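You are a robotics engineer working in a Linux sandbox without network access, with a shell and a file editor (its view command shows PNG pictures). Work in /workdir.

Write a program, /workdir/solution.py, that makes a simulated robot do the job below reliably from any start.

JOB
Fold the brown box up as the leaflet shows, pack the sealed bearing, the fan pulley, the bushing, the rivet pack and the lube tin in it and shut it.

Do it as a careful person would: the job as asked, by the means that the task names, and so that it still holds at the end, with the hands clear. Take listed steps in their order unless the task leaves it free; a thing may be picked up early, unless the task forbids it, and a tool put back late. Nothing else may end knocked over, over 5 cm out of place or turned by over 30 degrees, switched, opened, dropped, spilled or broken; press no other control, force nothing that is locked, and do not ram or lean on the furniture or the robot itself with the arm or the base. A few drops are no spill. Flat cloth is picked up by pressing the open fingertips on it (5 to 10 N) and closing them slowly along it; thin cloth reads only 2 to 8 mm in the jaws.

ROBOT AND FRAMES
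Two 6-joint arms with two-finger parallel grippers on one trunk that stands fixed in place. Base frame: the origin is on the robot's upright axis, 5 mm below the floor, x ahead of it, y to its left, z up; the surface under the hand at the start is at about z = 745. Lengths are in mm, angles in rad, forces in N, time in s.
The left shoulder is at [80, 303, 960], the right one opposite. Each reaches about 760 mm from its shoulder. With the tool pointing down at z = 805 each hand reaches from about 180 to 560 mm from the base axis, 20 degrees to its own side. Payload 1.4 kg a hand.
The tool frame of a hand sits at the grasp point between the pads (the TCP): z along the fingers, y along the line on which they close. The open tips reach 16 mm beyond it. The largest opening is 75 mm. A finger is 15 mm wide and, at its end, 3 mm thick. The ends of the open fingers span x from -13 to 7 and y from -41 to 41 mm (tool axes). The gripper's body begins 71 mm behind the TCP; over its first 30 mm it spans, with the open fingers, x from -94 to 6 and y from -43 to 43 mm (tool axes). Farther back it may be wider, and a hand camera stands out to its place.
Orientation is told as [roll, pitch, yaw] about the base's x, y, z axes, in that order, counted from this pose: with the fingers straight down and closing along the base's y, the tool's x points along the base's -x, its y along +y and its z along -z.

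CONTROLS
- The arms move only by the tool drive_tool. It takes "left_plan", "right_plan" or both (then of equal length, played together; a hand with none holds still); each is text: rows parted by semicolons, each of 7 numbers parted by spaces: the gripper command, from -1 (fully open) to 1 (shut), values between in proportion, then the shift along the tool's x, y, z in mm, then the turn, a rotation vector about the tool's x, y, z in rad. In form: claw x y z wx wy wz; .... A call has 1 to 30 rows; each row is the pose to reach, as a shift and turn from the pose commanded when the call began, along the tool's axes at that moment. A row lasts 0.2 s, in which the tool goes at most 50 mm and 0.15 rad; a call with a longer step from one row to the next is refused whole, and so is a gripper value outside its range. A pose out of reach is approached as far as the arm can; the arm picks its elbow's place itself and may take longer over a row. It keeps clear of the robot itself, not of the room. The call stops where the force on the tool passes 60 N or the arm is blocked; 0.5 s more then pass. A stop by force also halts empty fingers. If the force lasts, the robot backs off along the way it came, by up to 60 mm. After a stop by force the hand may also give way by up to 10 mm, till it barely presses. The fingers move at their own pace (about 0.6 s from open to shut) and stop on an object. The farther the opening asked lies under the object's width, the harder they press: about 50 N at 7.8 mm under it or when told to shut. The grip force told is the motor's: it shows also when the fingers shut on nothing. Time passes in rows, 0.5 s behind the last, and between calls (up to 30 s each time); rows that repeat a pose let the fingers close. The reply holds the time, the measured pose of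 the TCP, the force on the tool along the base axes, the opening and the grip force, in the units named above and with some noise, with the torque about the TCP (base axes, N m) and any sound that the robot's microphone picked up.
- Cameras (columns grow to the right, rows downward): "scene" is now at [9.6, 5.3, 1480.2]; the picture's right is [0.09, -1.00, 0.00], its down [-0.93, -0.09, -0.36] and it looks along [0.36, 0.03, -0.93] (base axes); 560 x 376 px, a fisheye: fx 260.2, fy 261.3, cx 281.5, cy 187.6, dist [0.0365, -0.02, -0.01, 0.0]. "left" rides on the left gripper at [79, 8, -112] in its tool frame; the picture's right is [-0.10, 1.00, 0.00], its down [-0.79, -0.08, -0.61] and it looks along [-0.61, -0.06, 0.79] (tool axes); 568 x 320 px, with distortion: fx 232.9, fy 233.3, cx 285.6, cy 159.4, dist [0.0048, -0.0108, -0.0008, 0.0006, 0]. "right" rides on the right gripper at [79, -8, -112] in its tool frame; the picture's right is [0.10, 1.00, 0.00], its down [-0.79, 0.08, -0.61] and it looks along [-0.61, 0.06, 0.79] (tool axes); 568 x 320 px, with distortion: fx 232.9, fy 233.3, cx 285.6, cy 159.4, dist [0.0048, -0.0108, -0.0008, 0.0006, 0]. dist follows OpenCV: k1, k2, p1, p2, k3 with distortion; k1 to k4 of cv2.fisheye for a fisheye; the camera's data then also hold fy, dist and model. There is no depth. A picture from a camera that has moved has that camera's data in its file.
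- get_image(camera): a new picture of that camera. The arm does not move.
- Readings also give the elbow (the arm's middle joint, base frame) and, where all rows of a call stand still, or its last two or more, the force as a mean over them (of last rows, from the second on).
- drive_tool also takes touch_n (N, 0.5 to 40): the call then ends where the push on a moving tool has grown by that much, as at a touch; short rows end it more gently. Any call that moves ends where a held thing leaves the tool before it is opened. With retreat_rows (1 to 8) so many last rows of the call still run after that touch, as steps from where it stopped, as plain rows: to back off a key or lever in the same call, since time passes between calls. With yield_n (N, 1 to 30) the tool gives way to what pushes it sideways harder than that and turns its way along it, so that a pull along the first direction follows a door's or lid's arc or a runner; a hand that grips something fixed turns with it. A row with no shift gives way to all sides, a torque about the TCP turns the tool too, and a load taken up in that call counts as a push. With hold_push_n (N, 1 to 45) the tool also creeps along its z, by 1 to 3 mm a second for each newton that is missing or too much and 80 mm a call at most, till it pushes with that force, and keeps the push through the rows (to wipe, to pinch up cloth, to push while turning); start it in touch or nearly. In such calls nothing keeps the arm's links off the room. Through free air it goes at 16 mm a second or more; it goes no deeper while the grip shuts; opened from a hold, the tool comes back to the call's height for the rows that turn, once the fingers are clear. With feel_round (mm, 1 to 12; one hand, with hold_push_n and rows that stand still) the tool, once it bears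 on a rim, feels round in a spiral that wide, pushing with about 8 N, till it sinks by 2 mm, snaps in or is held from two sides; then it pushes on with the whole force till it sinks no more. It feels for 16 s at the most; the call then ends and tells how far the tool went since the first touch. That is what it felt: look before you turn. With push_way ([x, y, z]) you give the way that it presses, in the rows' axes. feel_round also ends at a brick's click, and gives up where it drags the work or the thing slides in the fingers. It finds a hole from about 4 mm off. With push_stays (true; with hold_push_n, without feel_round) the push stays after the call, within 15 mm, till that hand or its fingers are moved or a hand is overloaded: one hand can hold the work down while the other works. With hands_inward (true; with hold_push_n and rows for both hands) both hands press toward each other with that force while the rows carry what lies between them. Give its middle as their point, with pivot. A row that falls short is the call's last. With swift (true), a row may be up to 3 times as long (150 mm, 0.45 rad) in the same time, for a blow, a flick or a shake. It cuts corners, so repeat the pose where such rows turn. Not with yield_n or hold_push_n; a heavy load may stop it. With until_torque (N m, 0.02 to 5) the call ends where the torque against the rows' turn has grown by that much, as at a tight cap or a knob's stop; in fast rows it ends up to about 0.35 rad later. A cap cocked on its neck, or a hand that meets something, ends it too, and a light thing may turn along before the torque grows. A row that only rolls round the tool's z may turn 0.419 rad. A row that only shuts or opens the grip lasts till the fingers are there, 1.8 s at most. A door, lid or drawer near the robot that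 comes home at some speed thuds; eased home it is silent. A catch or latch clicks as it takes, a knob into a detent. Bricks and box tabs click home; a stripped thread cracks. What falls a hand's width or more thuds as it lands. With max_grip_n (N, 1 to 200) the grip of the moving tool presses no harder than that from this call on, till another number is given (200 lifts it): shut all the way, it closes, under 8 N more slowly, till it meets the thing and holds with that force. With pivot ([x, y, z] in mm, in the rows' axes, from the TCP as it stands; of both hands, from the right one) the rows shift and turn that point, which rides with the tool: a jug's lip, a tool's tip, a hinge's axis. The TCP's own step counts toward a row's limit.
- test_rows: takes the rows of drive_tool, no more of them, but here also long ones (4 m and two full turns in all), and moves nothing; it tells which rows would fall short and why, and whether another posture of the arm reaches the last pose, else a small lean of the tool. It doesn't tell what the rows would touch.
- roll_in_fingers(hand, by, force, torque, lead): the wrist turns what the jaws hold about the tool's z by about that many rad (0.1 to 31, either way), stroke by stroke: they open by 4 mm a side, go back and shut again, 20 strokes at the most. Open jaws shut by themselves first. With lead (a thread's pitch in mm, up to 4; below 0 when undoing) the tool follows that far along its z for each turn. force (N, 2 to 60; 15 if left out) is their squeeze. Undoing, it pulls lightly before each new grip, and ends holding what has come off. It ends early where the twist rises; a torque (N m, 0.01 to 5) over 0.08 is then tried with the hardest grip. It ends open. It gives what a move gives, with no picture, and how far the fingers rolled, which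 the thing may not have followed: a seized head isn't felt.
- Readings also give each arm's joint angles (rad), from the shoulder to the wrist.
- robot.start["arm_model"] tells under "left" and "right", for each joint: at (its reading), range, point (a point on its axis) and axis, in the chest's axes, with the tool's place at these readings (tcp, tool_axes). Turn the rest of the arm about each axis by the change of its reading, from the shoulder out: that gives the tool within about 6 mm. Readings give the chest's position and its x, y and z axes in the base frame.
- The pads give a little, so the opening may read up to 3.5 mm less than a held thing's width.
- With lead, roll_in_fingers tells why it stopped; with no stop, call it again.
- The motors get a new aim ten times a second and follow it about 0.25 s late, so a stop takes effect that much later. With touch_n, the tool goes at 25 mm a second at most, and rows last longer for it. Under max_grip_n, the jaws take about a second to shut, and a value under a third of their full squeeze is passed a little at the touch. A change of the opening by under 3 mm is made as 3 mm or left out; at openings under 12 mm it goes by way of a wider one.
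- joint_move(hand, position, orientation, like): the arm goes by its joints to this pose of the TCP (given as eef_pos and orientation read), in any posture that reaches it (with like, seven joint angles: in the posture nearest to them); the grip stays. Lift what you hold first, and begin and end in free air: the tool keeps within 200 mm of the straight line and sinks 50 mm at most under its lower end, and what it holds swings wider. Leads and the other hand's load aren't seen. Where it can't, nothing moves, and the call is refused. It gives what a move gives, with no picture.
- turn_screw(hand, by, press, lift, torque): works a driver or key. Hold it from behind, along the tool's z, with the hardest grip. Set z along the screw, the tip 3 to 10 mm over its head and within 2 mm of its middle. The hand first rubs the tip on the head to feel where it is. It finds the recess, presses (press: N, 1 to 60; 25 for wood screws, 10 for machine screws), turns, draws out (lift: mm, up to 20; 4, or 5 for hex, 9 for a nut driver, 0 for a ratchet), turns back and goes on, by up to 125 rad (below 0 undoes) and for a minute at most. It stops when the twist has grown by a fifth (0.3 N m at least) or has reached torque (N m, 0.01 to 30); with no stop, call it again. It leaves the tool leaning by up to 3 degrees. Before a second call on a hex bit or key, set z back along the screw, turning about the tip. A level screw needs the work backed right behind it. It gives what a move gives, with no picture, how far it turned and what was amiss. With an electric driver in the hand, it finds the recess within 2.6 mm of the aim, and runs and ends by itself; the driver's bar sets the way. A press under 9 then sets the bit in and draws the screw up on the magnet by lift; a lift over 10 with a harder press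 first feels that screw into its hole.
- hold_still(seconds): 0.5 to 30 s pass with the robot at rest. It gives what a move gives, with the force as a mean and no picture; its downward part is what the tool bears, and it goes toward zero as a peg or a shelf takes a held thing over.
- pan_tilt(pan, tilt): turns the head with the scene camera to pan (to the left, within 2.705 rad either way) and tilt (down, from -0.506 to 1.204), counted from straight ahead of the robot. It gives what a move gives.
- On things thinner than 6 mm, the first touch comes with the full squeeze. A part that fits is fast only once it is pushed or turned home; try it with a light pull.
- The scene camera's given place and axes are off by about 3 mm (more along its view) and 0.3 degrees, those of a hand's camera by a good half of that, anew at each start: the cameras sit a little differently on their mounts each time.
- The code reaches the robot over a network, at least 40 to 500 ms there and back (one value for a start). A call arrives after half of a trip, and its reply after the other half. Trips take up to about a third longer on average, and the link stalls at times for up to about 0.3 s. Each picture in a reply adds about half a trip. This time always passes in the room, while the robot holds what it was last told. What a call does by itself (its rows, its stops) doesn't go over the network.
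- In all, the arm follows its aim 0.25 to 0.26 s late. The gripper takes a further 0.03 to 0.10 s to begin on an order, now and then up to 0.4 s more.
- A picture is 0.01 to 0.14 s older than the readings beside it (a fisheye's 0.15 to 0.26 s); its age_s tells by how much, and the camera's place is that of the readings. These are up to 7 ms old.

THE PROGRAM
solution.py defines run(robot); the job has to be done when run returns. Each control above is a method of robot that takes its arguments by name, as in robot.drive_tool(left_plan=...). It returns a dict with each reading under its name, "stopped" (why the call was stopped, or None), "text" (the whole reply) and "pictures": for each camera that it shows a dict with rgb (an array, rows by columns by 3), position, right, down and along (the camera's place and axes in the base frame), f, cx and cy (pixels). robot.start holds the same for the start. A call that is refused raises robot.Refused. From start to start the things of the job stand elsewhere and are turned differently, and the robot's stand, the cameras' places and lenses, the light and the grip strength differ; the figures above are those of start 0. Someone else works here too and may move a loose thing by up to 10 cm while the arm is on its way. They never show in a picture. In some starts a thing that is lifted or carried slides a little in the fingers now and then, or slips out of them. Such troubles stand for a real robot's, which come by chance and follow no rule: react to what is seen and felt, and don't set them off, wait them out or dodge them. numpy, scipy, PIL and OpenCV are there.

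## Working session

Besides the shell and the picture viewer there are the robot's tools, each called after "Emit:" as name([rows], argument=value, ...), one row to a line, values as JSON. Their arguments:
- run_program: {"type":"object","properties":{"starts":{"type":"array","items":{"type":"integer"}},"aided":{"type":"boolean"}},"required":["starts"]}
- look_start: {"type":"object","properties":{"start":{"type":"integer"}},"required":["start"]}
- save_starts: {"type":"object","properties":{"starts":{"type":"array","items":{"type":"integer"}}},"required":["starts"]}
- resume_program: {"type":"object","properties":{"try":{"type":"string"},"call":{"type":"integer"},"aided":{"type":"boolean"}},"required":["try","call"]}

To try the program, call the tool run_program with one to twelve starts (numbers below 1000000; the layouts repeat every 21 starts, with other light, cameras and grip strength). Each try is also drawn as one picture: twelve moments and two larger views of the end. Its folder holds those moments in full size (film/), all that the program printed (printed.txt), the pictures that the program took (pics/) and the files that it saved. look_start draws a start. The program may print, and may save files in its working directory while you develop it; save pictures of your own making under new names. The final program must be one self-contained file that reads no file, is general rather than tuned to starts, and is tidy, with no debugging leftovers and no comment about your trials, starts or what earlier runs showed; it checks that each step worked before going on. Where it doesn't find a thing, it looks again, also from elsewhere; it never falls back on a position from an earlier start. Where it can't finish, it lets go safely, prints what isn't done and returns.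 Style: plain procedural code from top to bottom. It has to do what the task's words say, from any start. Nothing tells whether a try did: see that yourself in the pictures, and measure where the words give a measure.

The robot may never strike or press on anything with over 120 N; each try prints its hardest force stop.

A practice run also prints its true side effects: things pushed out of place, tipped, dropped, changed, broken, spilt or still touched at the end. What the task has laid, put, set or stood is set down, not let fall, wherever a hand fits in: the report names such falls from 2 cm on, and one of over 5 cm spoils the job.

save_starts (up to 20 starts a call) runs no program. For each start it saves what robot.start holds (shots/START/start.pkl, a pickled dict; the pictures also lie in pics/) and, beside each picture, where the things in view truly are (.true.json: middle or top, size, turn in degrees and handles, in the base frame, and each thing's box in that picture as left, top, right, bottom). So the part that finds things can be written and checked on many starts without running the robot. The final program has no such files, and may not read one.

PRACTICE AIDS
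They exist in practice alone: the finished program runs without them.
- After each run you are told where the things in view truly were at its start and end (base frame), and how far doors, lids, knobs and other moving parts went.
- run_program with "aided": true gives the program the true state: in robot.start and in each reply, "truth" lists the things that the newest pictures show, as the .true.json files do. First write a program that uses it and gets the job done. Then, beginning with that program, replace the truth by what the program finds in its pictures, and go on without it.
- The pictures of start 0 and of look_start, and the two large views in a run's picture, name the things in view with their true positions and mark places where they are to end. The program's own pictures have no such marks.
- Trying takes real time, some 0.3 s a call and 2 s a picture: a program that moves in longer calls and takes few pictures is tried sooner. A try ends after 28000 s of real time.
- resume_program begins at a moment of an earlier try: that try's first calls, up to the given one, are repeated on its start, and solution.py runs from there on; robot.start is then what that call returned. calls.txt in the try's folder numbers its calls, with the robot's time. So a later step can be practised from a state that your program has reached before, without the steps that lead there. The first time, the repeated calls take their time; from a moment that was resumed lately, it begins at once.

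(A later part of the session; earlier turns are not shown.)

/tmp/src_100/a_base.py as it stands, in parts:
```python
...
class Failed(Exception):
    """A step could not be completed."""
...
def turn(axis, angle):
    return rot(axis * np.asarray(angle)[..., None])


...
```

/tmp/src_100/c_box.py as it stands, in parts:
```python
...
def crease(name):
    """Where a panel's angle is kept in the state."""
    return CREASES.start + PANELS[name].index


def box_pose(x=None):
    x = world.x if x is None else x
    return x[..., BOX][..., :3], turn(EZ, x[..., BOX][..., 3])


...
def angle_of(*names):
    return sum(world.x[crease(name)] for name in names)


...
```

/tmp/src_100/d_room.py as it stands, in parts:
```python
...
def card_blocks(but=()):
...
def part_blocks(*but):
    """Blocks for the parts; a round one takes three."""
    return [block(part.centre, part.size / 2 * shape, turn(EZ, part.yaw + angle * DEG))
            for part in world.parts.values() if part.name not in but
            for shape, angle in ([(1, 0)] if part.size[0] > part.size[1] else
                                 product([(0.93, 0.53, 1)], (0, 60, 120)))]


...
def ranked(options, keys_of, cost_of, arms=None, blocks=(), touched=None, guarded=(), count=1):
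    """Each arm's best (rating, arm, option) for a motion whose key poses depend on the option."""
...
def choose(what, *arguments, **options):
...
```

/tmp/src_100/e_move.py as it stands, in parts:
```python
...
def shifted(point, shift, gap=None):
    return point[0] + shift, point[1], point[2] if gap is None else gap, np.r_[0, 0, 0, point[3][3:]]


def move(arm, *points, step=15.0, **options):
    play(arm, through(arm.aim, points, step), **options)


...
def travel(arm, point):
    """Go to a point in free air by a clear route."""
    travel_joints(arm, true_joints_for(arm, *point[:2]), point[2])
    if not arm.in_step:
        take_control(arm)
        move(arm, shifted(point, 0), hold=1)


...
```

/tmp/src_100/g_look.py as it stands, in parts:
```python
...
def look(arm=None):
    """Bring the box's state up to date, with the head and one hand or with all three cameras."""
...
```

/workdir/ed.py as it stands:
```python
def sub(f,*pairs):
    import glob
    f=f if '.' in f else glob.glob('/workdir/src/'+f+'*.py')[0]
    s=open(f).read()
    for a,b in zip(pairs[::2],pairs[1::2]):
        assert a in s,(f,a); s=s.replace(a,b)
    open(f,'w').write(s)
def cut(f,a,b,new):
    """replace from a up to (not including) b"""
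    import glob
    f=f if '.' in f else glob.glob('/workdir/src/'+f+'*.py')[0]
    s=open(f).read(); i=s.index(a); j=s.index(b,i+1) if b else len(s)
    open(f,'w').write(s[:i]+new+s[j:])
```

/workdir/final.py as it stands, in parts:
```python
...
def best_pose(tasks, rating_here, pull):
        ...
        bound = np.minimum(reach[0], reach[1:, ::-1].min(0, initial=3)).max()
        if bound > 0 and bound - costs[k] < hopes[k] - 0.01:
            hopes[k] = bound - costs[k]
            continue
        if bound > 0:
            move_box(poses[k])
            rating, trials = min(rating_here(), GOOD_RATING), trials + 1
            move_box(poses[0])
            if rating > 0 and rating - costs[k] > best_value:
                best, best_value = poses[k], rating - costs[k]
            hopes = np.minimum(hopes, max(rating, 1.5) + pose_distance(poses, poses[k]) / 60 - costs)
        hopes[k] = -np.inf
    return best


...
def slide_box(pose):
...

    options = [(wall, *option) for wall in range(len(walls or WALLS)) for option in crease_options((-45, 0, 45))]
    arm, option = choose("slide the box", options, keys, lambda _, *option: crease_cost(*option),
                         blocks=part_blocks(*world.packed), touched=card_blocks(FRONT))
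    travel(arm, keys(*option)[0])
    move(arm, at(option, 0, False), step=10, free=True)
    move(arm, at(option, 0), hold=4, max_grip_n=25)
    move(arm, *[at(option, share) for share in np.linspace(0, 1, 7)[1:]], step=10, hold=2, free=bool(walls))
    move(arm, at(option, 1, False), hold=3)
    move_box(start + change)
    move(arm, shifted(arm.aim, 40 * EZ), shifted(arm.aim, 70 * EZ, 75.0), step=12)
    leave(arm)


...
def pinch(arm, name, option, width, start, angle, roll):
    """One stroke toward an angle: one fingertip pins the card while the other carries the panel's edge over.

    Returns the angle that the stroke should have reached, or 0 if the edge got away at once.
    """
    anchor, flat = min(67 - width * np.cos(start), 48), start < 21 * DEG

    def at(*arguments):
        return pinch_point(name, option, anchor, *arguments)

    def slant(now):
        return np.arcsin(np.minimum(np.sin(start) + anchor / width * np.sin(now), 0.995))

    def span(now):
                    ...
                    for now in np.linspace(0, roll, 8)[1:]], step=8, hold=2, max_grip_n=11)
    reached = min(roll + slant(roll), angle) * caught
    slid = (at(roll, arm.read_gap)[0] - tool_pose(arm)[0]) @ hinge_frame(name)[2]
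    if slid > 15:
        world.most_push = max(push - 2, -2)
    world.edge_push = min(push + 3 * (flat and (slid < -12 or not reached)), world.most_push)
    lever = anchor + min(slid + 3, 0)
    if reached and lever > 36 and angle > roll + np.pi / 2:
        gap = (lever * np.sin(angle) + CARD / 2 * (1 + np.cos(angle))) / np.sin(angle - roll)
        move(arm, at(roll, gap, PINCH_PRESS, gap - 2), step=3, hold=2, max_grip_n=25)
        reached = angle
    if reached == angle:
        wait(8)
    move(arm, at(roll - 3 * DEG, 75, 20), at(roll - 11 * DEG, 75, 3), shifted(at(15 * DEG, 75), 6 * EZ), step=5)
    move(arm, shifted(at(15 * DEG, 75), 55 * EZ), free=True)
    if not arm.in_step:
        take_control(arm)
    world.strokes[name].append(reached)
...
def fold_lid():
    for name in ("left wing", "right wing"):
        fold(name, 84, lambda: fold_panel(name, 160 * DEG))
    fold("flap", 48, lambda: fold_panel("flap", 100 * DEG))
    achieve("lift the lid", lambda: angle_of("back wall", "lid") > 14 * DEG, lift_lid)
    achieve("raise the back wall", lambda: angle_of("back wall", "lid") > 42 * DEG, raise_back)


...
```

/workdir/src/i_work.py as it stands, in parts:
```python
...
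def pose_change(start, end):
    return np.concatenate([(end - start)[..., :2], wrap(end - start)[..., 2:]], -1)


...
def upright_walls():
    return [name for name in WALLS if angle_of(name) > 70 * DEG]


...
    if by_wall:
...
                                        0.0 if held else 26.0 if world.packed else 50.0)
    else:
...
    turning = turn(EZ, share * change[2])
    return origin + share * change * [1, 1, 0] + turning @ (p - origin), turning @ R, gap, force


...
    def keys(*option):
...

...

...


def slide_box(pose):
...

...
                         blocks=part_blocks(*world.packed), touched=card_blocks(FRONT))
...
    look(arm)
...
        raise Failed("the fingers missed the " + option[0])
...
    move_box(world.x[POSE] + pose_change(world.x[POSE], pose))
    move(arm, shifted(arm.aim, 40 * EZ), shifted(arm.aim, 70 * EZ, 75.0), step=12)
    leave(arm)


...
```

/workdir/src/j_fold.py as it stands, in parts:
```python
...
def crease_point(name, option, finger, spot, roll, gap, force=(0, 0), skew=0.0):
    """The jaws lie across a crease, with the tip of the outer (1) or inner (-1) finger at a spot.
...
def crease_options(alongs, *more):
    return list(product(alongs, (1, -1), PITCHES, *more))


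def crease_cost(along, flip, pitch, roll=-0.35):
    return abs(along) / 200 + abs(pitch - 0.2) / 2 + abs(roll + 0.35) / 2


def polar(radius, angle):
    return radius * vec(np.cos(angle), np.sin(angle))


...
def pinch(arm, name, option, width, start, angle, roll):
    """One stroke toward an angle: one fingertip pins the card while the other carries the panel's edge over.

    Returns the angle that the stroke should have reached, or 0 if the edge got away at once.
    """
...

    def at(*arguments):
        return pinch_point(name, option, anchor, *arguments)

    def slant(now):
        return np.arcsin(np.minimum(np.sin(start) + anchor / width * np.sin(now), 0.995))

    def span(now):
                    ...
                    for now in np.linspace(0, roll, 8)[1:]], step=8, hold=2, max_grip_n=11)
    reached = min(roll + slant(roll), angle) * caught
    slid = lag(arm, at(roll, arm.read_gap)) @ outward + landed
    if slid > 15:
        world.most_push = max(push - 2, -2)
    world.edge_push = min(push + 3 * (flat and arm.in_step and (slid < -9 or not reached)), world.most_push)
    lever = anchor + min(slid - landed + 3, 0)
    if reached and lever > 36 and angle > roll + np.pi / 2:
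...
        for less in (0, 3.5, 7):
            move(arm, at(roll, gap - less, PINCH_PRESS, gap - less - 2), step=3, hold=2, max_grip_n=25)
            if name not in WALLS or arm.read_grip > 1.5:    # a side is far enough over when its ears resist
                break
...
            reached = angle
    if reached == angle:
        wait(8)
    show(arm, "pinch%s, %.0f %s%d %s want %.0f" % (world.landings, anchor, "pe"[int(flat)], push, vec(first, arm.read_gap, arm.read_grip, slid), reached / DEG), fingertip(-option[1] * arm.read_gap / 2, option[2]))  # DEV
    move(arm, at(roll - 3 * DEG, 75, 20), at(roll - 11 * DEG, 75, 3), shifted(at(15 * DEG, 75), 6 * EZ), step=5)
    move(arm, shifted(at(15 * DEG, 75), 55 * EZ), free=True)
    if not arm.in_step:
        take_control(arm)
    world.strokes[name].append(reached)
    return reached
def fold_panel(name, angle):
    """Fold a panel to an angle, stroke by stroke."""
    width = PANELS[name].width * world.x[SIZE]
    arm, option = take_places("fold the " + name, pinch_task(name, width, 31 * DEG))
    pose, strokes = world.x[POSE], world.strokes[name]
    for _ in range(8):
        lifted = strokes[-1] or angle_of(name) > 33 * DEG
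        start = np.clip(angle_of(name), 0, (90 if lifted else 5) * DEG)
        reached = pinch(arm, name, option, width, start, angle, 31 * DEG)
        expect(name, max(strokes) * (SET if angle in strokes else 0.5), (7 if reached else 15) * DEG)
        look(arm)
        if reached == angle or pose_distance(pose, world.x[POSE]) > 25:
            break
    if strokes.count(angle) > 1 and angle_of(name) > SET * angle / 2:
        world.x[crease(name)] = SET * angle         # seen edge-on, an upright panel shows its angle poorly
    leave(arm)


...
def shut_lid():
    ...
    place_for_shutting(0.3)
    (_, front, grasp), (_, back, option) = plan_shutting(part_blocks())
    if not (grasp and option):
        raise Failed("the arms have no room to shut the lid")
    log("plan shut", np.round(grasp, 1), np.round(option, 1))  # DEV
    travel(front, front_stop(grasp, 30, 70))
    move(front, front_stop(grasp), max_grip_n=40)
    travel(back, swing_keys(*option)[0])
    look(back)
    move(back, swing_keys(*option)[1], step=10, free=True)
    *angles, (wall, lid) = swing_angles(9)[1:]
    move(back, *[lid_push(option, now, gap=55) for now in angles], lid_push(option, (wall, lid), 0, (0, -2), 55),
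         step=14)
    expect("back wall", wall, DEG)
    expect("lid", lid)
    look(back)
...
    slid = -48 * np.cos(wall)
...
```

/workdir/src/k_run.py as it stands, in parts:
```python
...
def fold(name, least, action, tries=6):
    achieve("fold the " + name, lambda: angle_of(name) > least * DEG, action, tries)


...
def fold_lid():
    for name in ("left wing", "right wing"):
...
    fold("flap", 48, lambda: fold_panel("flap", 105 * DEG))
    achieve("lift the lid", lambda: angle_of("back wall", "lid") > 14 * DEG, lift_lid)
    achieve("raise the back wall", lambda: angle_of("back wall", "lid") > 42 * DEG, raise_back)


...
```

```bash
cd /workdir && diff -rq src /tmp/src_100; cat > /tmp/e.py <<'E'
from ed import *
cut('i_work','def slide_box(pose):','''    move(arm, at(option, 1, False), hold=3)''','''def slide_point(pose, option, share, held=True):
    """The jaws hold a wall, or press on the floor beside it, and have gone this share of the way to a pose."""
    wall, by_wall, lean, *posture = option
    origin, change, angle = box_pose()[0], pose_change(world.x[POSE], pose), angle_of(wall) + lean
    if by_wall:
        p, R, gap, force = crease_point(wall, posture, 0, polar(26, angle), angle - 88 * DEG,
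                                        0.0 if held else 26.0 if world.packed else 50.0)
    else:
        p, R, gap, force = crease_point(wall, posture, 0, (-100, CARD / 2), 0.0, 75.0, (0, -12 * held))
    turning = turn(EZ, share * change[2])
    return origin + share * change * [1, 1, 0] + turning @ (p - origin), turning @ R, gap, force


def slide_task(pose):
    def keys(*option):
        return [shifted(slide_point(pose, option, 0, False), 55 * EZ)] \\
            + [slide_point(pose, option, share) for share in (0, 0.5, 1)]

    def cost(wall, by_wall, lean, *posture):
        loosens_tabs = world.locked and wall == "front wall"
        return crease_cost(*posture) + (lean + loosens_tabs if by_wall else 1.3)

    holds = [(wall, 1, 0) for wall in upright_walls()] + [(wall, 0, 0) for wall in WALLS if not world.packed] \\
        + [(wall, 1, 24 * DEG) for wall in upright_walls() if max(map(angle_of, FRONT_EARS)) < 30 * DEG]
    return [(*hold, *posture) for hold in holds for posture in crease_options((-60, -30, 0, 30, 60))], keys, cost


def slide_box(pose):
    """Take the box to this x, y and yaw."""
    def at(share, held=True):
        return slide_point(pose, option, share, held)

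    arm, option = choose("slide the box", *slide_task(pose),
                         blocks=part_blocks(*world.packed), touched=card_blocks(FRONT))
    travel(arm, shifted(at(0, False), 55 * EZ))
    look(arm)
    move(arm, shifted(at(0, False), 55 * EZ), at(0, False), step=10, free=True)
    move(arm, at(0), hold=8, max_grip_n=25)
    if option[1] and arm.read_gap < 1:
        raise Failed("the fingers missed the " + option[0])
    move(arm, *map(at, np.linspace(0, 1, 7)[1:]), step=10, hold=2, free=bool(option[1]))
''')
sub('i_work','move(arm, at(option, 1, False), hold=3)','move(arm, at(1, False), hold=3)',
'''            if rating > 0 and rating - costs[k] > best_value:
''','''            if rating > 0 and rating - costs[k] > best_value \\
                    and (k == 0 or ranked(*slide_task(poses[k]), touched=card_blocks(FRONT))):
''')
sub('j_fold','anchor, flat = min(67 - width * np.cos(start), 48), start < 21 * DEG','anchor, flat = min(67 - width * np.cos(start), width + 3, 48), start < 21 * DEG',
'''        gap = (lever * np.sin(angle) + CARD / 2 * (1 + np.cos(angle))) / np.sin(angle - roll)
''','''        gap = max((lever * np.sin(angle) + CARD / 2 * (1 + np.cos(angle))) / np.sin(angle - roll), 14.2)
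''','''        reached = angle
    if reached == angle:''','''        if name in WALLS or arm.read_grip < 3:              # a wing resists only if it is pushed next to its crease
            reached = angle
    if reached == angle:''',
'''    look(back)
    slid = -48''','''    look(back)
    if angle_of("back wall", "lid") < 139 * DEG:
        raise Failed("the lid is caught on its way down")
    slid = -48''',
'''        world.x[crease(name)] = SET * angle         #''','''        world.x[crease(name)] = SET * angle         #''')
sub('k_run','fold(name, 84, lambda: fold_panel(name, 160 * DEG))','fold(name, 88, lambda: fold_panel(name, 165 * DEG))')
E
./py /tmp/e.py; (./py dry.py 100_start75:301 & ./py dry.py 100_start94:277; wait) | cut -c1-700; grep -h -A3 '^plan shut' runs/{089,093,095,100}_*/log.txt | grep -o 'L[0-9]* 0.*' | grep 'Lid[4-7]' | grep -o ' B[0-9()]*\| Lid[0-9()]*' | tr -d '\n' | sed 's/ B/; B/g' | cut -c1-900
```

```text
100_start75:301 @410,-120,-3 r0.8 r1.0 r1.0 r0.4 l0.8 l0.1 r0.4 | r0.9 r0.8 r0.7 | @410,-240,-13 r0.6 r0.6 r0.6 r0.6 r0.6 r0.6 EXC Failed('could not fold the left wing')  calls 641 cpu 43
100_start94:277 @435,-320,-23 r0.7 r1.0 r1.0 @460,-160,-32 @510,-320,6 r0.5 r1.0 @410,-360,-13 r0.9 r1.0 | r1.0 @385,-280,-32 r0.0 r0.5 | @360,-280,-53 r0.6 r0.6 r0.6 r0.6 r0.6 r0.6 EXC Failed('could not fold the left wing')  calls 663 cpu 63
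; B90 Lid61; B84(91) Lid61(57); B91 Lid56; B89 Lid63; B89 Lid62; B89 Lid60; B89 Lid64; B90 Lid57; B90 Lid61; B79(75) Lid51(59); B81 Lid49(59); B78(70) Lid53(59); B75 Lid59; B77 Lid48(61); B85(91) Lid69(65); B91 Lid56(59); B90 Lid64; B89 Lid65; B86(90) Lid67; B84(91) Lid48(42); B80(91) Lid53(42); B86(91) Lid44; B79(91) Lid55(42); B83(91) Lid47(42); B90 Lid66; B90 Lid62; B90 Lid72; B84(91) Lid48(41); B83(91) Lid49(42); B83(91) Lid49(42); B84(91) Lid48(42); B90 Lid43; B81(91) Lid53(42)
```

```bash
cd /workdir && ls && wc -l src/*.py && cat exp.py && cat dry.py | head -80
```

```text
__pycache__
brief.py
build.py
cal0.py
cal1.py
data.py
dev.py
dry.py
dry_a.txt
dry_b.txt
e1.py
ed.py
ev2.pkl
ev2.py
evparts.py
evsurvey.py
exp.py
exp_edge.py
exp_from.py
exp_full.py
exp_lid.py
exp_shut.py
final.py
flat0.py
geo.py
kin.py
lg.py
mkparts.py
mksurvey.py
mkworlds.py
mont.py
old
parts.pkl
parts.py
pics
py
rec.py
relook.py
runs
shots
solution.py
src
start0
strokes.py
stub.py
survey.pkl
sync.py
t1.py
t10.py
t11.py
t12.py
t13.py
t14.py
t15.py
t16.py
t17.py
t18.py
t19.py
t2.py
t20.py
t21.py
t3.py
t4.py
t5.py
t6.py
t7.py
t8.py
t9.py
tab.py
tips.py
top.py
v
worlds
zs.py
    77 src/a_base.py
   135 src/b_arm.py
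   113 src/c_box.py
   171 src/d_room.py
   249 src/e_move.py
   273 src/f_see.py
   242 src/g_find.py
   241 src/g_look.py
   337 src/h_carry.py
   232 src/i_work.py
   569 src/j_fold.py
   106 src/k_run.py
  2745 total
import dev
from dev import *
def run(rb): dev.run(rb); checkpoint('end')
"""kinematic dry run of the whole job on a layout: catches coding and planning errors"""
import sys,time,traceback,pickle,numpy as np,copy
import dev
from dev import *
class Fake:
    n=0;t=0;note={}
    class Refused(Exception):pass
def send(arms,commands,**o):
    Fake.n+=1;Fake.t+=len(commands)*.2+.9
    for k,a in enumerate(arms):
        a.command,a.gap=commands[-1,k,:6],commands[-1,k,6]; a.q=getattr(a,'_read',a.command); a.read_p=chain(a,a.q)[0]
        near=[p.size[1] for p in world.parts.values() if norm(p.centre-tool_pose(a)[0])<25]+([a.load.size[1]] if a.load else [])
        a.read_gap=max([3,a.gap+15*(a.gap==45),9*(angle_of('front wall')>.6)]+near); a.read_grip=10
    return len(commands)
pc=dev.plan_commands
def plan(arm,*a):
    p=pc(arm,*a); arm._read=p.read; return p
def nop(*a,**k): return [0]
rh=dev.lock_hem
def roll(*a): rh(*a); world.locked=True
def setup(i):
    dev.plan_commands=plan; dev.send_rows=send
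    for f in('call','show','look','take_view','scan_table','best_set','note_parts','search_parts','checkpoint','hem_state','lid_state','wait'): setattr(dev,f,nop)
    dev.look_for=lambda a,p,r:copy.copy(p); dev.lock_hem=roll; dev.find_part=lambda *a:SimpleNamespace(score=1)
    if ':' in i:
        restore(Fake(),*i.split(':')); world.robot=Fake(); world.last={}; return
    undump(open(f'worlds/{i}.pkl','rb').read()); world.robot=Fake(); world.unmovable=set(); world.last={}; world.locked=False
    s=np.sign(np.cos(world.x[69])); world.front_arm=world.arms[int(s>0)]; world.work_pose=vec(435,-120*s,(90-93*s)*DEG)
    for a in world.arms: a.q=a.command=REST_JOINTS.copy(); a.aim=here(a); a.limits[1,0]=-.58
if __name__=='__main__':
  verbose='-v' in sys.argv
  for i in [a for a in sys.argv[1:] if a[0]!='-']:
    setup(i); Fake.n=0; o=[]; t0=time.time()
    def lg(*a):
        if verbose: out(*a)
        elif a[0]=='plan': o.append('%s%.1f'%(a[2],a[-1]))
        elif a[0]=='slide': o.append('@%d,%d,%d'%tuple(a[1]))
        elif a[0] in('park','pack'): o.append(a[0]+':'+a[1][0]+a[2]+('' if a[0]=='park' or in_box(a[4][:3]) else '~'))
        elif a[0]=='carry' and a[1]>95: o.append('^%d'%a[1])
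        elif a[0]=='drag': o.append('drag:'+a[1][0]+a[2])
    dev.log=lg; dev.print=lambda *a:(o.append('!'+a[0]) if '!'+a[0] not in o else 0) if not verbose else print(*a)
    try:
        if '-p' in sys.argv: undump(open(f'worlds/{i}_fold_lid.pkl','rb').read())
        for f in (fold_tray,fold_front,fold_lid,pack_parts,shut_box)[3*('-p' in sys.argv or world.tray_ready):]: f(); o.append('|'); open(f'worlds/{i}_{f.__name__}.pkl','wb').write(dump())
    except Exception as e: o.append('EXC %r %s'%(e,[f'{f.name}:{f.lineno}' for f in traceback.extract_tb(e.__traceback__)[-3:]] if not isinstance(e,Failed) else ''))
    print(i,*o,'calls',Fake.n,'cpu %d'%(time.time()-t0),flush=True)
```

```bash
cd /workdir && cat src/j_fold.py
```

```text
# ---------------------------------------------------------------- folding

SET = 0.59                      # the share of a fold that stays when it has been held for some seconds
PINCH_PRESS = 33.0


def crease_point(name, option, finger, spot, roll, gap, force=(0, 0), skew=0.0):
    """The jaws lie across a crease, with the tip of the outer (1) or inner (-1) finger at a spot.

    The spot and the force are counted outward and upward from the crease; the roll leans the hand inward.
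    """
    along, flip, pitch = option
    hinge, axis, outward, up = hinge_frame(name)
    R = turn(axis, roll) @ turn(EZ, flip * skew) @ hand_axes(flip * outward, pitch)
    return place(hinge + along * axis + spot[0] * outward + spot[1] * up, R,
                 fingertip(finger * flip * gap / 2, pitch), gap, force[0] * outward + force[1] * up)


def crease_options(alongs, *more):
    return list(product(alongs, (1, -1), PITCHES, *more))


def crease_cost(along, flip, pitch, roll=-0.35):
    return abs(along) / 200 + abs(pitch - 0.2) / 2 + abs(roll + 0.35) / 2


def polar(radius, angle):
    return radius * vec(np.cos(angle), np.sin(angle))


def pinch_point(name, option, anchor, roll, gap, press=0.0, order=None, push=0.0):
    """The inner fingertip stands this far inside a crease, and the hand is rolled about it.

    The jaws are a little askew, so that the outer finger meets the card's edge with its lowest corner.
    """
    p, R, _, force = crease_point(name, option, -1, (-anchor, CARD / 2), roll, gap, (-push, -press), 2.5 * DEG)
    return p, R, order or gap, force


def pinch_task(name, width, roll):
    def keys(*option):
        return [shifted(pinch_point(name, option, 67 - width, 15 * DEG, 75), 55 * EZ),
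                pinch_point(name, option, 67 - width, 0, 75, PINCH_PRESS),
                pinch_point(name, option, 67 - width, roll, 65, PINCH_PRESS - 4),
                pinch_point(name, option, 45, 28 * DEG, 25, PINCH_PRESS - 4)]

    options = list(product((-25, 0, 25), (1, -1), vec(2, 10, 20) * DEG))
    return options, keys, lambda along, _, pitch: abs(along) / 200 + pitch / 2


def meet_edge(arm, at, flip):
    """Close the outer fingertip onto a flat edge, just clear of the table, and set it down; returns the roll."""
    def height():
        return 75 * flip * tool_pose(arm)[1][2, 1]

    def tilt_to(goal):
        way = np.sign(goal - height())
        step = true_joints_for(arm, *at(0.01 * way, 75)[:2]) - true_joints_for(arm, *at(0, 75)[:2])
        steps.append("%.1f" % height())  # DEV
        for _ in range(12):
            if way * (goal - height()) > 0:
                send_rows([arm], np.array([[np.r_[arm.command + step, arm.gap]]]))
                steps.append(".")  # DEV

    steps = []  # DEV
    tilt_to(min(height(), -2.2))
    on_table = height()
    for _ in range(3):
        tilt_to(height() + 0.25)
        gap = grip(arm, 45, 9)
        steps.append("[%.1f]" % gap)  # DEV
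        grip(arm, gap - 3, 9)
        if grip(arm, gap - 3, 17) > gap - 0.65:             # the edge is a harder stop than friction is
            break
    tilt_to(min(height(), on_table + 0.1))
    log("  tilt", "".join(steps) + "%.1f" % height(), arm.read_grip)  # DEV
    return height() / 75


def land(arm, at, roll, outward):
    """Press a fingertip down on its spot, anew if it comes down beside it; returns how far outward it stands."""
    aside = np.zeros(3)
    for again in (False, True):
        if again:
            move(arm, at(roll, 75, 4))
        move(arm, shifted(at(roll, 75), 45 * EZ + aside), shifted(at(roll, 75), 8 * EZ + aside), step=10, free=True)
        move(arm, *[(p + aside, *others) for p, *others in (at(roll, 75, press) for press in (0, 4, 22))],
             at(roll, 75, PINCH_PRESS), step=3)
        miss = -lag(arm, arm.aim) @ outward
        world.landings = getattr(world, "landings", "") * again + " %d" % round(miss)  # DEV
        if -3 < miss < 5:
            break
        aside = -0.8 * np.clip(miss, -15, 15) * outward
    return miss


def pinch(arm, name, option, width, start, angle, roll):
    """One stroke toward an angle: one fingertip pins the card while the other carries the panel's edge over.

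    Returns the angle that the stroke should have reached, or 0 if the edge got away at once.
    """
    anchor, flat = min(67 - width * np.cos(start), width + 3, 48), start < 21 * DEG

    def at(*arguments):
        return pinch_point(name, option, anchor, *arguments)

    def slant(now):
        return np.arcsin(np.minimum(np.sin(start) + anchor / width * np.sin(now), 0.995))

    def span(now):
        return anchor * np.cos(now) + width * np.cos(slant(now))

    outward, push = hinge_frame(name)[2], world.edge_push
    landed = land(arm, at, (-3.6 if flat else 2) / 75, outward)
    if flat:
        # Only friction lifts a flat edge: the jaws keep closing, to squeeze as hard as the inner fingertip holds.
        rolls = np.linspace(meet_edge(arm, at, option[1]) + DEG, roll, 22)
        first = arm.read_gap  # DEV
        gaps = span(rolls) + np.clip(arm.read_gap - span(0), -8, 3)
        orders = gaps - np.interp(rolls / DEG, (-1, 3, 12, 30), (6.2, 7.5, 10, 14))
        play(arm, [at(now, gap, PINCH_PRESS + push, order, push) for now, gap, order in zip(rolls, gaps, orders)],
             hold=2, max_grip_n=30)
        caught = arm.read_grip > 1
    else:
        caught = grip(arm, 45, 9) > 47 or start > 40 * DEG
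        first = arm.read_gap  # DEV
        least = anchor * np.cos(roll) + max(width * np.cos(angle - roll), 2) + 1
        move(arm, *[at(now, span(now), PINCH_PRESS, max(span(now) - 14, least), push / 3)
                    for now in np.linspace(0, roll, 8)[1:]], step=8, hold=2, max_grip_n=11)
    reached = min(roll + slant(roll), angle) * caught
    slid = lag(arm, at(roll, arm.read_gap)) @ outward + landed
    if slid > 15:
        world.most_push = max(push - 2, -2)
    world.edge_push = min(push + 3 * (flat and arm.in_step and (slid < -9 or not reached)), world.most_push)
    lever = anchor + min(slid - landed + 3, 0)
    if reached and lever > 36 and angle > roll + np.pi / 2:
        gap = max((lever * np.sin(angle) + CARD / 2 * (1 + np.cos(angle))) / np.sin(angle - roll), 14.2)
        for less in (0, 3.5, 7):
            move(arm, at(roll, gap - less, PINCH_PRESS, gap - less - 2), step=3, hold=2, max_grip_n=25)
            if name not in WALLS or arm.read_grip > 1.5:    # a side is far enough over when its ears resist
                break
        if name in WALLS or arm.read_grip < 3:              # a wing resists only if it is pushed next to its crease
            reached = angle
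    if reached == angle:
        wait(8)
    show(arm, "pinch%s, %.0f %s%d %s want %.0f" % (world.landings, anchor, "pe"[int(flat)], push, vec(first, arm.read_gap, arm.read_grip, slid), reached / DEG), fingertip(-option[1] * arm.read_gap / 2, option[2]))  # DEV
    move(arm, at(roll - 3 * DEG, 75, 20), at(roll - 11 * DEG, 75, 3), shifted(at(15 * DEG, 75), 6 * EZ), step=5)
    move(arm, shifted(at(15 * DEG, 75), 55 * EZ), free=True)
    if not arm.in_step:
        take_control(arm)
    world.strokes[name].append(reached)
    return reached


def fold_panel(name, angle):
    """Fold a panel to an angle, stroke by stroke."""
    width = PANELS[name].width * world.x[SIZE]
    arm, option = take_places("fold the " + name, pinch_task(name, width, 31 * DEG))
    pose, strokes = world.x[POSE], world.strokes[name]
    for _ in range(8):
        lifted = strokes[-1] or angle_of(name) > 33 * DEG
        start = np.clip(angle_of(name), 0, (90 if lifted else 5) * DEG)
        reached = pinch(arm, name, option, width, start, angle, 31 * DEG)
        expect(name, max(strokes) * (SET if angle in strokes else 0.5), (7 if reached else 15) * DEG)
        look(arm)
        if reached == angle or pose_distance(pose, world.x[POSE]) > 25:
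            break
    if strokes.count(angle) > 1 and angle_of(name) > SET * angle / 2:
        world.x[crease(name)] = SET * angle         # seen edge-on, an upright panel shows its angle poorly
    leave(arm)


def lift_inner_wall():
    arm, option = take_places("lift the inner wall", pinch_task("wall top", 53, 42 * DEG))
    start = max(front_angles()[1], 0)
    expect("wall top", 0, 2 * DEG)
    expect("inner wall", max(start, 0.4 * pinch(arm, "wall top", option, 53, start, 75 * DEG, 42 * DEG)))
    look(arm)
    leave(arm)


EAR_SPOTS = {(x, y): 0.2 * (y < 0) for x in (-50, 0, 50) for y in (-155, 200, 280)}


def fold_ear(name, angle):
    """Take an ear loosely between the jaws from above and twist it round its crease, with its side wall upright."""
    side = PANELS[name].parent
    start, first_side = angle_of(name), angle_of(side)

    def at(option, now, gap=8.0, side_angle=np.pi / 2):
        flip, lean, heading = option
        hinge, axis, outward, inward = hinge_frame(name, with_angles({side: side_angle}))
        along = blend(outward, inward, now)
        R = turn(blend(EX, EY, heading), lean) @ hand_axes(flip * unit(cross(along, EZ)))
        return place(hinge + 37 * along, R, vec(-8, 0, 16), gap + 20 * abs(R[:, 1] @ axis))

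    def keys(*option):
        first = at(option, start, 30, first_side)
        return [shifted(first, 55 * EZ), first] + [at(option, now) for now in np.linspace(start, angle, 4)[1:]]

    options = list(product((1, -1), vec(0, 7, 14, 20) * DEG, np.arange(-150, -29, 30) * DEG))
    arm, option = take_places("fold the " + name, (options, keys, lambda _, lean, __: 2 * lean),
                              holding(EAR_SPOTS, 18), [name])
    move(arm, keys(*option)[1], at(option, start), step=10, hold=1, free=True, max_grip_n=40)
    work(arm, [at(option, now) for now in np.linspace(start, angle, 19)], 14)
    show(arm, "ear", vec(-8, 0, 16))  # DEV
    wait(7)
    stays = SET * (angle - 5 * DEG)
    work(arm, [at(option, now, gap) for now, gap in np.linspace((angle, 8), (stays, 36), 8)[1:]], 16)
    move(arm, shifted(arm.aim, 40 * EZ), shifted(arm.aim, 60 * EZ, 75))
    expect(name, stays)
    expect(side, 79 * DEG, 5 * DEG)
    look(arm)
    leave(arm)


def front_angles():
    wall, top, inner = (world.x[crease(name)] for name in FRONT)
    return wall, top + inner


FLOOR_SPOTS = {(x, y): abs(x) / 400 + 0.25 * (y > 90) for x in (-30, 0, 30) for y in (25, 50, 70, 115)}


def raise_front():
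    """Take the lifted inner wall between the pads and carry it up till the front wall stands."""
    wall, hem = front_angles()

    def at(option, wall, gap=0.0, pull=0.0):
        slope = 48 * DEG + wall / 2
        return crease_point("front wall", option, 1, polar(55, wall) + polar(27, slope), slope - np.pi / 2, gap,
                            polar(pull, wall + np.pi / 2))

    def under(option, away):
        slope = max(wall + hem, 50 * DEG)
        edge = polar(55, wall) + polar(46, wall + hem) - (0, CARD / 2)
        spot = edge - polar(min((edge[1] - 1) / np.sin(slope), 22), slope) + away
        return crease_point("front wall", option, 1, spot, slope - np.pi / 2, 36)

    def keys(*option):
        return [under(option, (35, 45)), under(option, (2, 0)), at(option, 60 * DEG, 40),
                at(option, 90 * DEG)]

    arm, option = take_places("raise the front wall", (crease_options((-25, 0, 25)), keys, crease_cost),
                              holding(FLOOR_SPOTS, 25), FRONT)
    wall, hem = front_angles()
    if wall + hem < 8 * DEG:
        raise Failed("the inner wall lies flat")
    move(arm, under(option, (24, 1)), step=10, free=True)
    move(arm, under(option, (1, 0)), step=5)
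    show(arm, "under", fingertip(option[1] * 18, option[2]))  # DEV
    work(arm, between(arm.aim, at(option, wall), 8), max_grip_n=30, hold=2)
    show(arm, "clamp %s" % arm.read_gap, fingertip(0, option[2]))  # DEV
    if arm.read_gap < 1:
        for name in FRONT[1:]:
            expect(name, 0, 2 * DEG)
        raise Failed("the fingers missed the inner wall")
    bend(arm, [at(option, now, pull=3.5) for now in np.linspace(wall + 0.1, 90 * DEG, 15)])
    wait(7)
    work(arm, [at(option, now * DEG) for now in (80, 70, 60)], 12)
    grip(arm, 40, 30)
    move(arm, shifted(arm.aim, 45 * EZ, 75))
    expect("front wall", 48 * DEG)
    expect("inner wall", hem)
    look(arm)
    leave(arm)


HEM_ROLL = -28 * DEG
RAIL, RAIL_PITCH = vec(-84, 0, -66), -28 * DEG      # the gripper's far rail, and the pitch that sets it on a wall


def hem_push(option, wall, hem, effort=1.0, away=(0, 0)):
    """The inner fingertip pushes on the inner wall, and the outer finger is just outside the front wall."""
    slope = (wall + hem) / DEG
    spot = polar(55, wall) + polar(35, wall + hem) + polar(CARD / 2, wall + hem - np.pi / 2) + away
    gap = np.interp(slope, (180, 200), (42, 35))
    force = effort * polar(np.interp(slope, (100, 170, 205), (1.5, 7, 12)), min(slope + 100, 270) * DEG)
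    return crease_point("front wall", option, -1, spot, HEM_ROLL, gap, force)


def hem_squeeze(option, share):
    """The outer fingertip stays on the front wall while the jaws shut and the hand comes upright."""
    roll = (1 - share) * HEM_ROLL
    return crease_point("front wall", option, 1, (CARD / 2, 23), roll, 36 - 27 * share, polar(14, roll - np.pi / 2))


def hem_press(option, press, gap=0.0):
    """The jaws are round the doubled front wall, and the gripper's rail presses on its top."""
    p, R, _, force = crease_point("front wall", (*option[:2], RAIL_PITCH), 0, (-3.5, 17), 0.0, gap, (0, -press))
    return p, R, gap, np.r_[force[:3], RAIL]


def roll_hem():
    """Push the inner wall over the ears, squeeze it against the front wall and press its tabs home."""
    wall, hem = front_angles()

    def keys(*option):
        return [hem_push(option, wall, hem, 0, (15, lift)) for lift in (45, 5)] \
            + [hem_push(option, np.pi / 2, np.pi / 2), hem_squeeze(option, 1), hem_press(option, 50)]

    options = [(-flip * along, flip, pitch) for along, flip, pitch in crease_options((40, 55))]
    arm, option = take_places("roll the inner wall over", (options, keys, lambda _, __, pitch: abs(pitch) / 2),
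                              holding(FLOOR_SPOTS, 22), FRONT + FRONT_EARS)
    move(arm, keys(*option)[1], step=10, free=True, max_grip_n=200)
    hems = np.maximum(np.linspace(55 * DEG, 120 * DEG, 14), hem)
    work(arm, [hem_push(option, *state) for state in np.linspace((wall, hem, 0.5), (82 * DEG, hems[0], 1), 8)]
         + [hem_push(option, 85 * DEG, now) for now in hems], 9, hold=3)
    for effort in (1.4, 1.8):
        hem_state(arm, "down")  # DEV
        if tool_point(arm, fingertip(0, option[2]))[2] > box_point(0, 0, 35)[2]:
            work(arm, [hem_push(option, 85 * DEG, hems[-1], effort)], hold=4)
    hem_state(arm, "down")  # DEV
    squeezes = [hem_squeeze(option, share) for share in np.linspace(0, 1, 9)]
    work(arm, [(p, R, (gap - 4) * (gap > 16), force) for p, R, gap, force in squeezes], 4, hold=10)
    hem_state(arm, "squeeze")  # DEV
    if 5 < arm.read_gap < 21:
        lock_hem(arm, option)
    move(arm, shifted(arm.aim, 0))
    move(arm, shifted(arm.aim, 0, 40.0 if world.locked else 75.0), hold=2, max_grip_n=30)
    move(arm, shifted(arm.aim, 70 * EZ), step=10)
    angles = (90, 82, 98, 90, 90, 89, 89) if world.locked else (50, 25, 72)
    for name, angle in zip(FRONT + FRONT_EARS + WALLS[:2], angles):
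        expect(name, angle * DEG, DEG if world.locked else 7 * DEG)
    leave(arm)


def lock_hem(arm, option):
    """Squeeze the walls together, ease the grip so that they can slide in it, and press till the tabs click."""
    clicks = world.clicks
    work(arm, [hem_press(option, 6)], 4, hold=2, max_grip_n=4)
    for _ in range(4):
        if arm.read_grip > 15:                  # a grip that does not ease has to be taken anew
            grip(arm, 14, 200)
        work(arm, [hem_press(option, 4)], hold=9, max_grip_n=200)
        hem_state(arm, "tight")  # DEV
        for force in (14, 26, 36, 45, 51):
            work(arm, [hem_press(option, force)], hold=9, max_grip_n=4)
            hem_state(arm, "press %d" % force)  # DEV
            if world.clicks - clicks >= 2:
                world.locked = True
            if world.locked or arm.read_gap < 5:
                return
            if arm.read_grip > 15:
                break


def lid_angles():
    return vec(world.x[crease("back wall")], world.x[crease("lid")])


def lid_ridge(wall, lid):
    """Where the flap's crease is, counted from the back wall's crease."""
    return polar(48, wall) + polar(173, wall + lid)


TRAY_SPOTS = {(x, y): abs(x) / 200 for x in (-30, 0, 30) for y in (-40, -20, 0, 30)}


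def lift_lid():
    """Lift the lid by its upright flap, so that a finger gets under it."""
    flap = angle_of("flap")

    def at(option, slope, gap):
        *posture, _, follow = option
        roll = max(follow * slope + flap - 92 * DEG, -40 * DEG)
        spot = lid_ridge(0.8 * slope, 0.2 * slope) + polar(18, slope + flap) + polar(min(gap / 2, 9), roll)
        return crease_point("back wall", posture, 1, spot, roll, gap)

    def keys(*option):
        first = at(option, 0, 30)
        return [shifted(first, -55 * first[1][:, 2]), first, at(option, option[3], 0)]

    def cost(along, flip, pitch, top, follow):
        return crease_cost(along, flip, pitch) + 1.5 * (70 * DEG - top) + 1.5 * (1 - follow)

    options = crease_options((-25, 0, 25), vec(70, 54) * DEG, (1, 0.7))
    arm, option = take_places("lift the lid", (options, keys, cost), holding(TRAY_SPOTS, 15), LID)
    top = option[3]
    move(arm, at(option, 0, 30), step=10, free=True)
    grip(arm, 0, 20)
    work(arm, [at(option, now, 0) for now in np.linspace(0, top, 10)], 15)
    wait(7)
    work(arm, [at(option, now, 0) for now in np.linspace(top, 0.35 * top, 6)], 15)
    grip(arm, 40, 20)
    move(arm, shifted(arm.aim, -50 * arm.aim[1][:, 2], 75))
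    expect("back wall", 26 * DEG)
    expect("lid", 0, 3 * DEG)
    look(arm)
    leave(arm)


def lid_push(option, angles, away=0.0, force=(0, 0), gap=0.0):
    """A fingertip lies against the lid's outer face near the flap; the other one takes over as the lid sinks."""
    along, twist, pitch = option
    hinge, axis, outward, up = hinge_frame("back wall")
    slope = np.sum(angles)
    lean = np.interp(slope / DEG, (20, 90), (36, 25)) * DEG
    spot = lid_ridge(*angles) - polar(26, max(slope, np.pi / 2 - lean)) + polar(CARD / 2 + away, slope - np.pi / 2)
    R = turn(axis, -lean - 17 * DEG * abs(np.sin(twist))) @ turn(outward, pitch) @ turn(EZ, twist) @ hand_axes(-axis)
    first, second = (vec(6 * np.cos(twist), side * np.sign(twist) * gap / 2, 16) for side in (1, -1))
    normal = blend(outward, up, slope - np.pi / 2)
    sunk = max(normal @ R @ (first - second), 0)
    tip = hinge + along * axis + spot[0] * outward + max(spot[1], 14) * up + sunk * normal
    return tip - R @ first, R, gap, np.r_[force[0] * outward + force[1] * up, second if sunk else first]


LID_OPTIONS = list(product((-20, 0, 20), vec(-90, -60, -30, 0, 30, 60, 90) * DEG, vec(-25, -12, 0, 12, 25) * DEG))


def lid_cost(along, _, pitch):
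    return abs(along) / 100 + abs(pitch) / 2


def raise_back():
    """Push the lid up from behind till the back wall stands, and keep it there to set the creases."""
    start, end = np.minimum(lid_angles(), vec(20, 0) * DEG), vec(90, 25) * DEG

    def keys(*option):
        first = lid_push(option, start, 12)
        return [shifted(first, 45 * hinge_frame("back wall")[2] + 15 * EZ), first,
                lid_push(option, end / 2), lid_push(option, end)]

    arm, option = take_places("raise the back wall", (LID_OPTIONS, keys, lid_cost), holding(TRAY_SPOTS, 15), LID)
    move(arm, keys(*option)[1], step=10, free=True)
    work(arm, [lid_push(option, now) for now in np.r_[np.linspace(start, (end[0], 15 * DEG), 14), [end]]], 14)
    wait(9)
    work(arm, [lid_push(option, now) for now in np.linspace(end, 0.4 * end, 8)], 25)
    move(arm, shifted(arm.aim, 60 * hinge_frame("back wall")[2]))
    expect("back wall", 48 * DEG)
    expect("lid", 11 * DEG, 4 * DEG)
    leave(arm)


def straddle(option, slope, ahead, depth, force=(0, 0), gap=None, finger=1, slid=0.0):
    """The inner fingertip lies on the sloping lid; the outer one is this far ahead of its end and under its face."""
    gap = gap or np.interp(depth, (28, 36), (58, 75))
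    tilt = np.arcsin(depth / gap)
    spot = (slid - 183, 48) + polar(173 + ahead, slope * DEG) + polar(CARD / 2 - depth, slope * DEG + np.pi / 2)
    if finger < 0:
        spot = spot - polar(gap, slope * DEG - tilt)
    return crease_point("front wall", option, finger, spot, slope * DEG - tilt, gap, force)


def front_stop(option, away=0.0, height=30.0):
    """The shut fingers stand against the outside of the front wall."""
    return crease_point("front wall", option, 0, (5 + away, height), -38 * DEG, 0.0)


def back_stop(option, away=0.0, push=0.0, height=26.0):
    """The shut fingers lean against the top of the back wall."""
    hinge, axis, outward, up = hinge_frame("back wall")
    R = turn(axis, -7 * DEG) @ turn(outward, option[2]) @ hand_axes(-np.sign(option[1]) * outward)
    return place(hinge + (10 + away) * outward + (height + 20) * up, R, vec(-6, 0, -4), 0.0,
                 -push * (outward + 0.35 * up))


def swing_angles(count):
    """The angles that the back wall and the lid go through, from where they rest, as the lid is pushed over."""
    wall, lid = lid_angles()
    slopes = np.r_[np.linspace(min(wall + lid, 53 * DEG), 135 * DEG, count - 1), 152 * DEG]
    walls = np.minimum(wall + 0.6 * (slopes - wall - lid), np.pi / 2)
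    return np.c_[walls, slopes - walls]


def swing_keys(*option):
    first, *others = (lid_push(option, now, away, gap=55) for now, away in zip(swing_angles(3), (20, 0, 0)))
    return [shifted(first, 45 * hinge_frame("back wall")[2]), first, *others, back_stop(option, 0, 10)]


def tuck_keys(*option):
    return [front_stop(option, 30, 70), front_stop(option), straddle(option, 42, 34, 34),
            straddle(option, 12, -10, 30, (-8, -2)), straddle(option, 0, 12, -8, (0, -14), 75, -1)]


SWING = [option for option in LID_OPTIONS if abs(option[1]) > 1], swing_keys, lid_cost
TUCK = crease_options([0]), tuck_keys, crease_cost


def plan_shutting(parts):
    """The rating, arm and option for the hand in front of the box, and those for the hand behind it."""
    return [(ranked(*task, [arm], parts, card_blocks(LID)) or [(0, arm, None)])[0]
            for task, arm in ((TUCK, world.front_arm), (SWING, other(world.front_arm)))]


def place_for_shutting(pull):
    place_box([TUCK, SWING], lambda: min(plan[0] for plan in plan_shutting([])), pull)


def tuck_flap(front, grasp, back, option):
    """Bend the flap against the hand behind the box, lower it behind the front wall and press the lid home.

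    The box slides easily and the creases differ, so the hand behind tells where the box is, and the forces
    are adjusted step by step by how far the hand in front lags.
    """
    outward, force, slid = hinge_frame("back wall")[2], vec(0, 2), 0.0

    def both(front_point, back_point, rows):
        room = 0 if front.in_step and back.in_step else 10 * outward        # they came too close
        play_joints([track(front, between(front.aim, front_point, rows)),
                     track(back, [(p + room, *others) for p, *others in between(back.aim, back_point, rows)])])
        front.aim, back.aim = front_point, back_point
        lid_state(front, back, force)  # DEV

    def step(slope, ahead, depth, rows=2):
        nonlocal force, slid
        both(straddle(grasp, slope, ahead, depth, -force, slid=slid), back_stop(option, -6, force[0] + 2), rows)
        slid = lag(back, back_stop(option, -2)) @ outward
        wanted = [straddle(grasp, slope, ahead, depth, finger=finger, slid=slid) for finger in (1, -1)]
        lags = vec(lag(front, wanted[0]) @ outward, -lag(front, wanted[1])[2])
        force = np.clip(force + (0.15 if depth > 30 else 0.33, 0.33) * np.clip(lags, -8, 8), (0, 1), (18, 14))
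        return lags

    step(21, 32, 34, 5)
    force[0] = 0
    for ahead, depth in ((19, 39), (11, 39), (4, 33), (-2, 28)):    # the finger starts just past the flap's edge
        step(21, ahead, depth)
    for ahead in (-7, -10, -13):
        for _ in range(5):
            if step(20, ahead, 28)[0] < 2.5:
                break
        if any(step(slope, ahead, 27)[1] < 3 and slope < 10 for slope in (16, 12, 9, 9, 9, 9)):
            break
    both(straddle(grasp, 6, -2, 16, (-0.8 * force[0], -10), 62, slid=slid), back.aim, 3)
    for press in (14, 19, 24):
        slid = lag(back, back_stop(option, -2)) @ outward + 8
        both(straddle(grasp, 0, 12, -8, (0, -press), 75, -1, slid), back_stop(option, -slid, 6), 5)
        if lag(front, front.aim)[2] > -4:
            break
    wait(8)
    slid = lag(back, back_stop(option)) @ outward
    both(front.aim, back_stop(option, -slid, 2), 3)
    both(shifted(front.aim, 0), back.aim, 5)
    both(shifted(front.aim, 50 * EZ), back.aim, 5)
    move_box(world.x[POSE] - (lag(back, back_stop(option)) @ outward) * outward)


def shut_lid():
    """Swing the lid over, take it over with the other hand and tuck its flap in."""
    place_for_shutting(0.3)
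    (_, front, grasp), (_, back, option) = plan_shutting(part_blocks())
    if not (grasp and option):
        raise Failed("the arms have no room to shut the lid")
    log("plan shut", np.round(grasp, 1), np.round(option, 1))  # DEV
    travel(front, front_stop(grasp, 30, 70))
    move(front, front_stop(grasp), max_grip_n=40)
    travel(back, swing_keys(*option)[0])
    look(back)
    move(back, swing_keys(*option)[1], step=10, free=True)
    *angles, (wall, lid) = swing_angles(9)[1:]
    move(back, *[lid_push(option, now, gap=55) for now in angles], lid_push(option, (wall, lid), 0, (0, -2), 55),
         step=14)
    expect("back wall", wall, DEG)
    expect("lid", lid)
    look(back)
    if angle_of("back wall", "lid") < 139 * DEG:
        raise Failed("the lid is caught on its way down")
    slid = -48 * np.cos(wall)
    move(front, front_stop(grasp, 30), front_stop(grasp, 35, 150), straddle(grasp, 42, 34, 34, slid=slid), step=20)
    move(front, straddle(grasp, 21, 34, 34, (0, -1), finger=-1, slid=slid), step=8)
    move(back, shifted(back.aim, 25 * EZ + 20 * hinge_frame("back wall")[2]), back_stop(option, 40, height=80),
         back_stop(option, 25), step=15)
    take_view(back)  # DEV
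    tuck_flap(front, grasp, back, option)
    move(back, back_stop(option), back_stop(option, 40), back_stop(option, 50, height=80), step=6)
    for name in LID[:2]:
        expect(name, np.pi / 2)
    expect("flap", 85 * DEG)
    leave(back)
```

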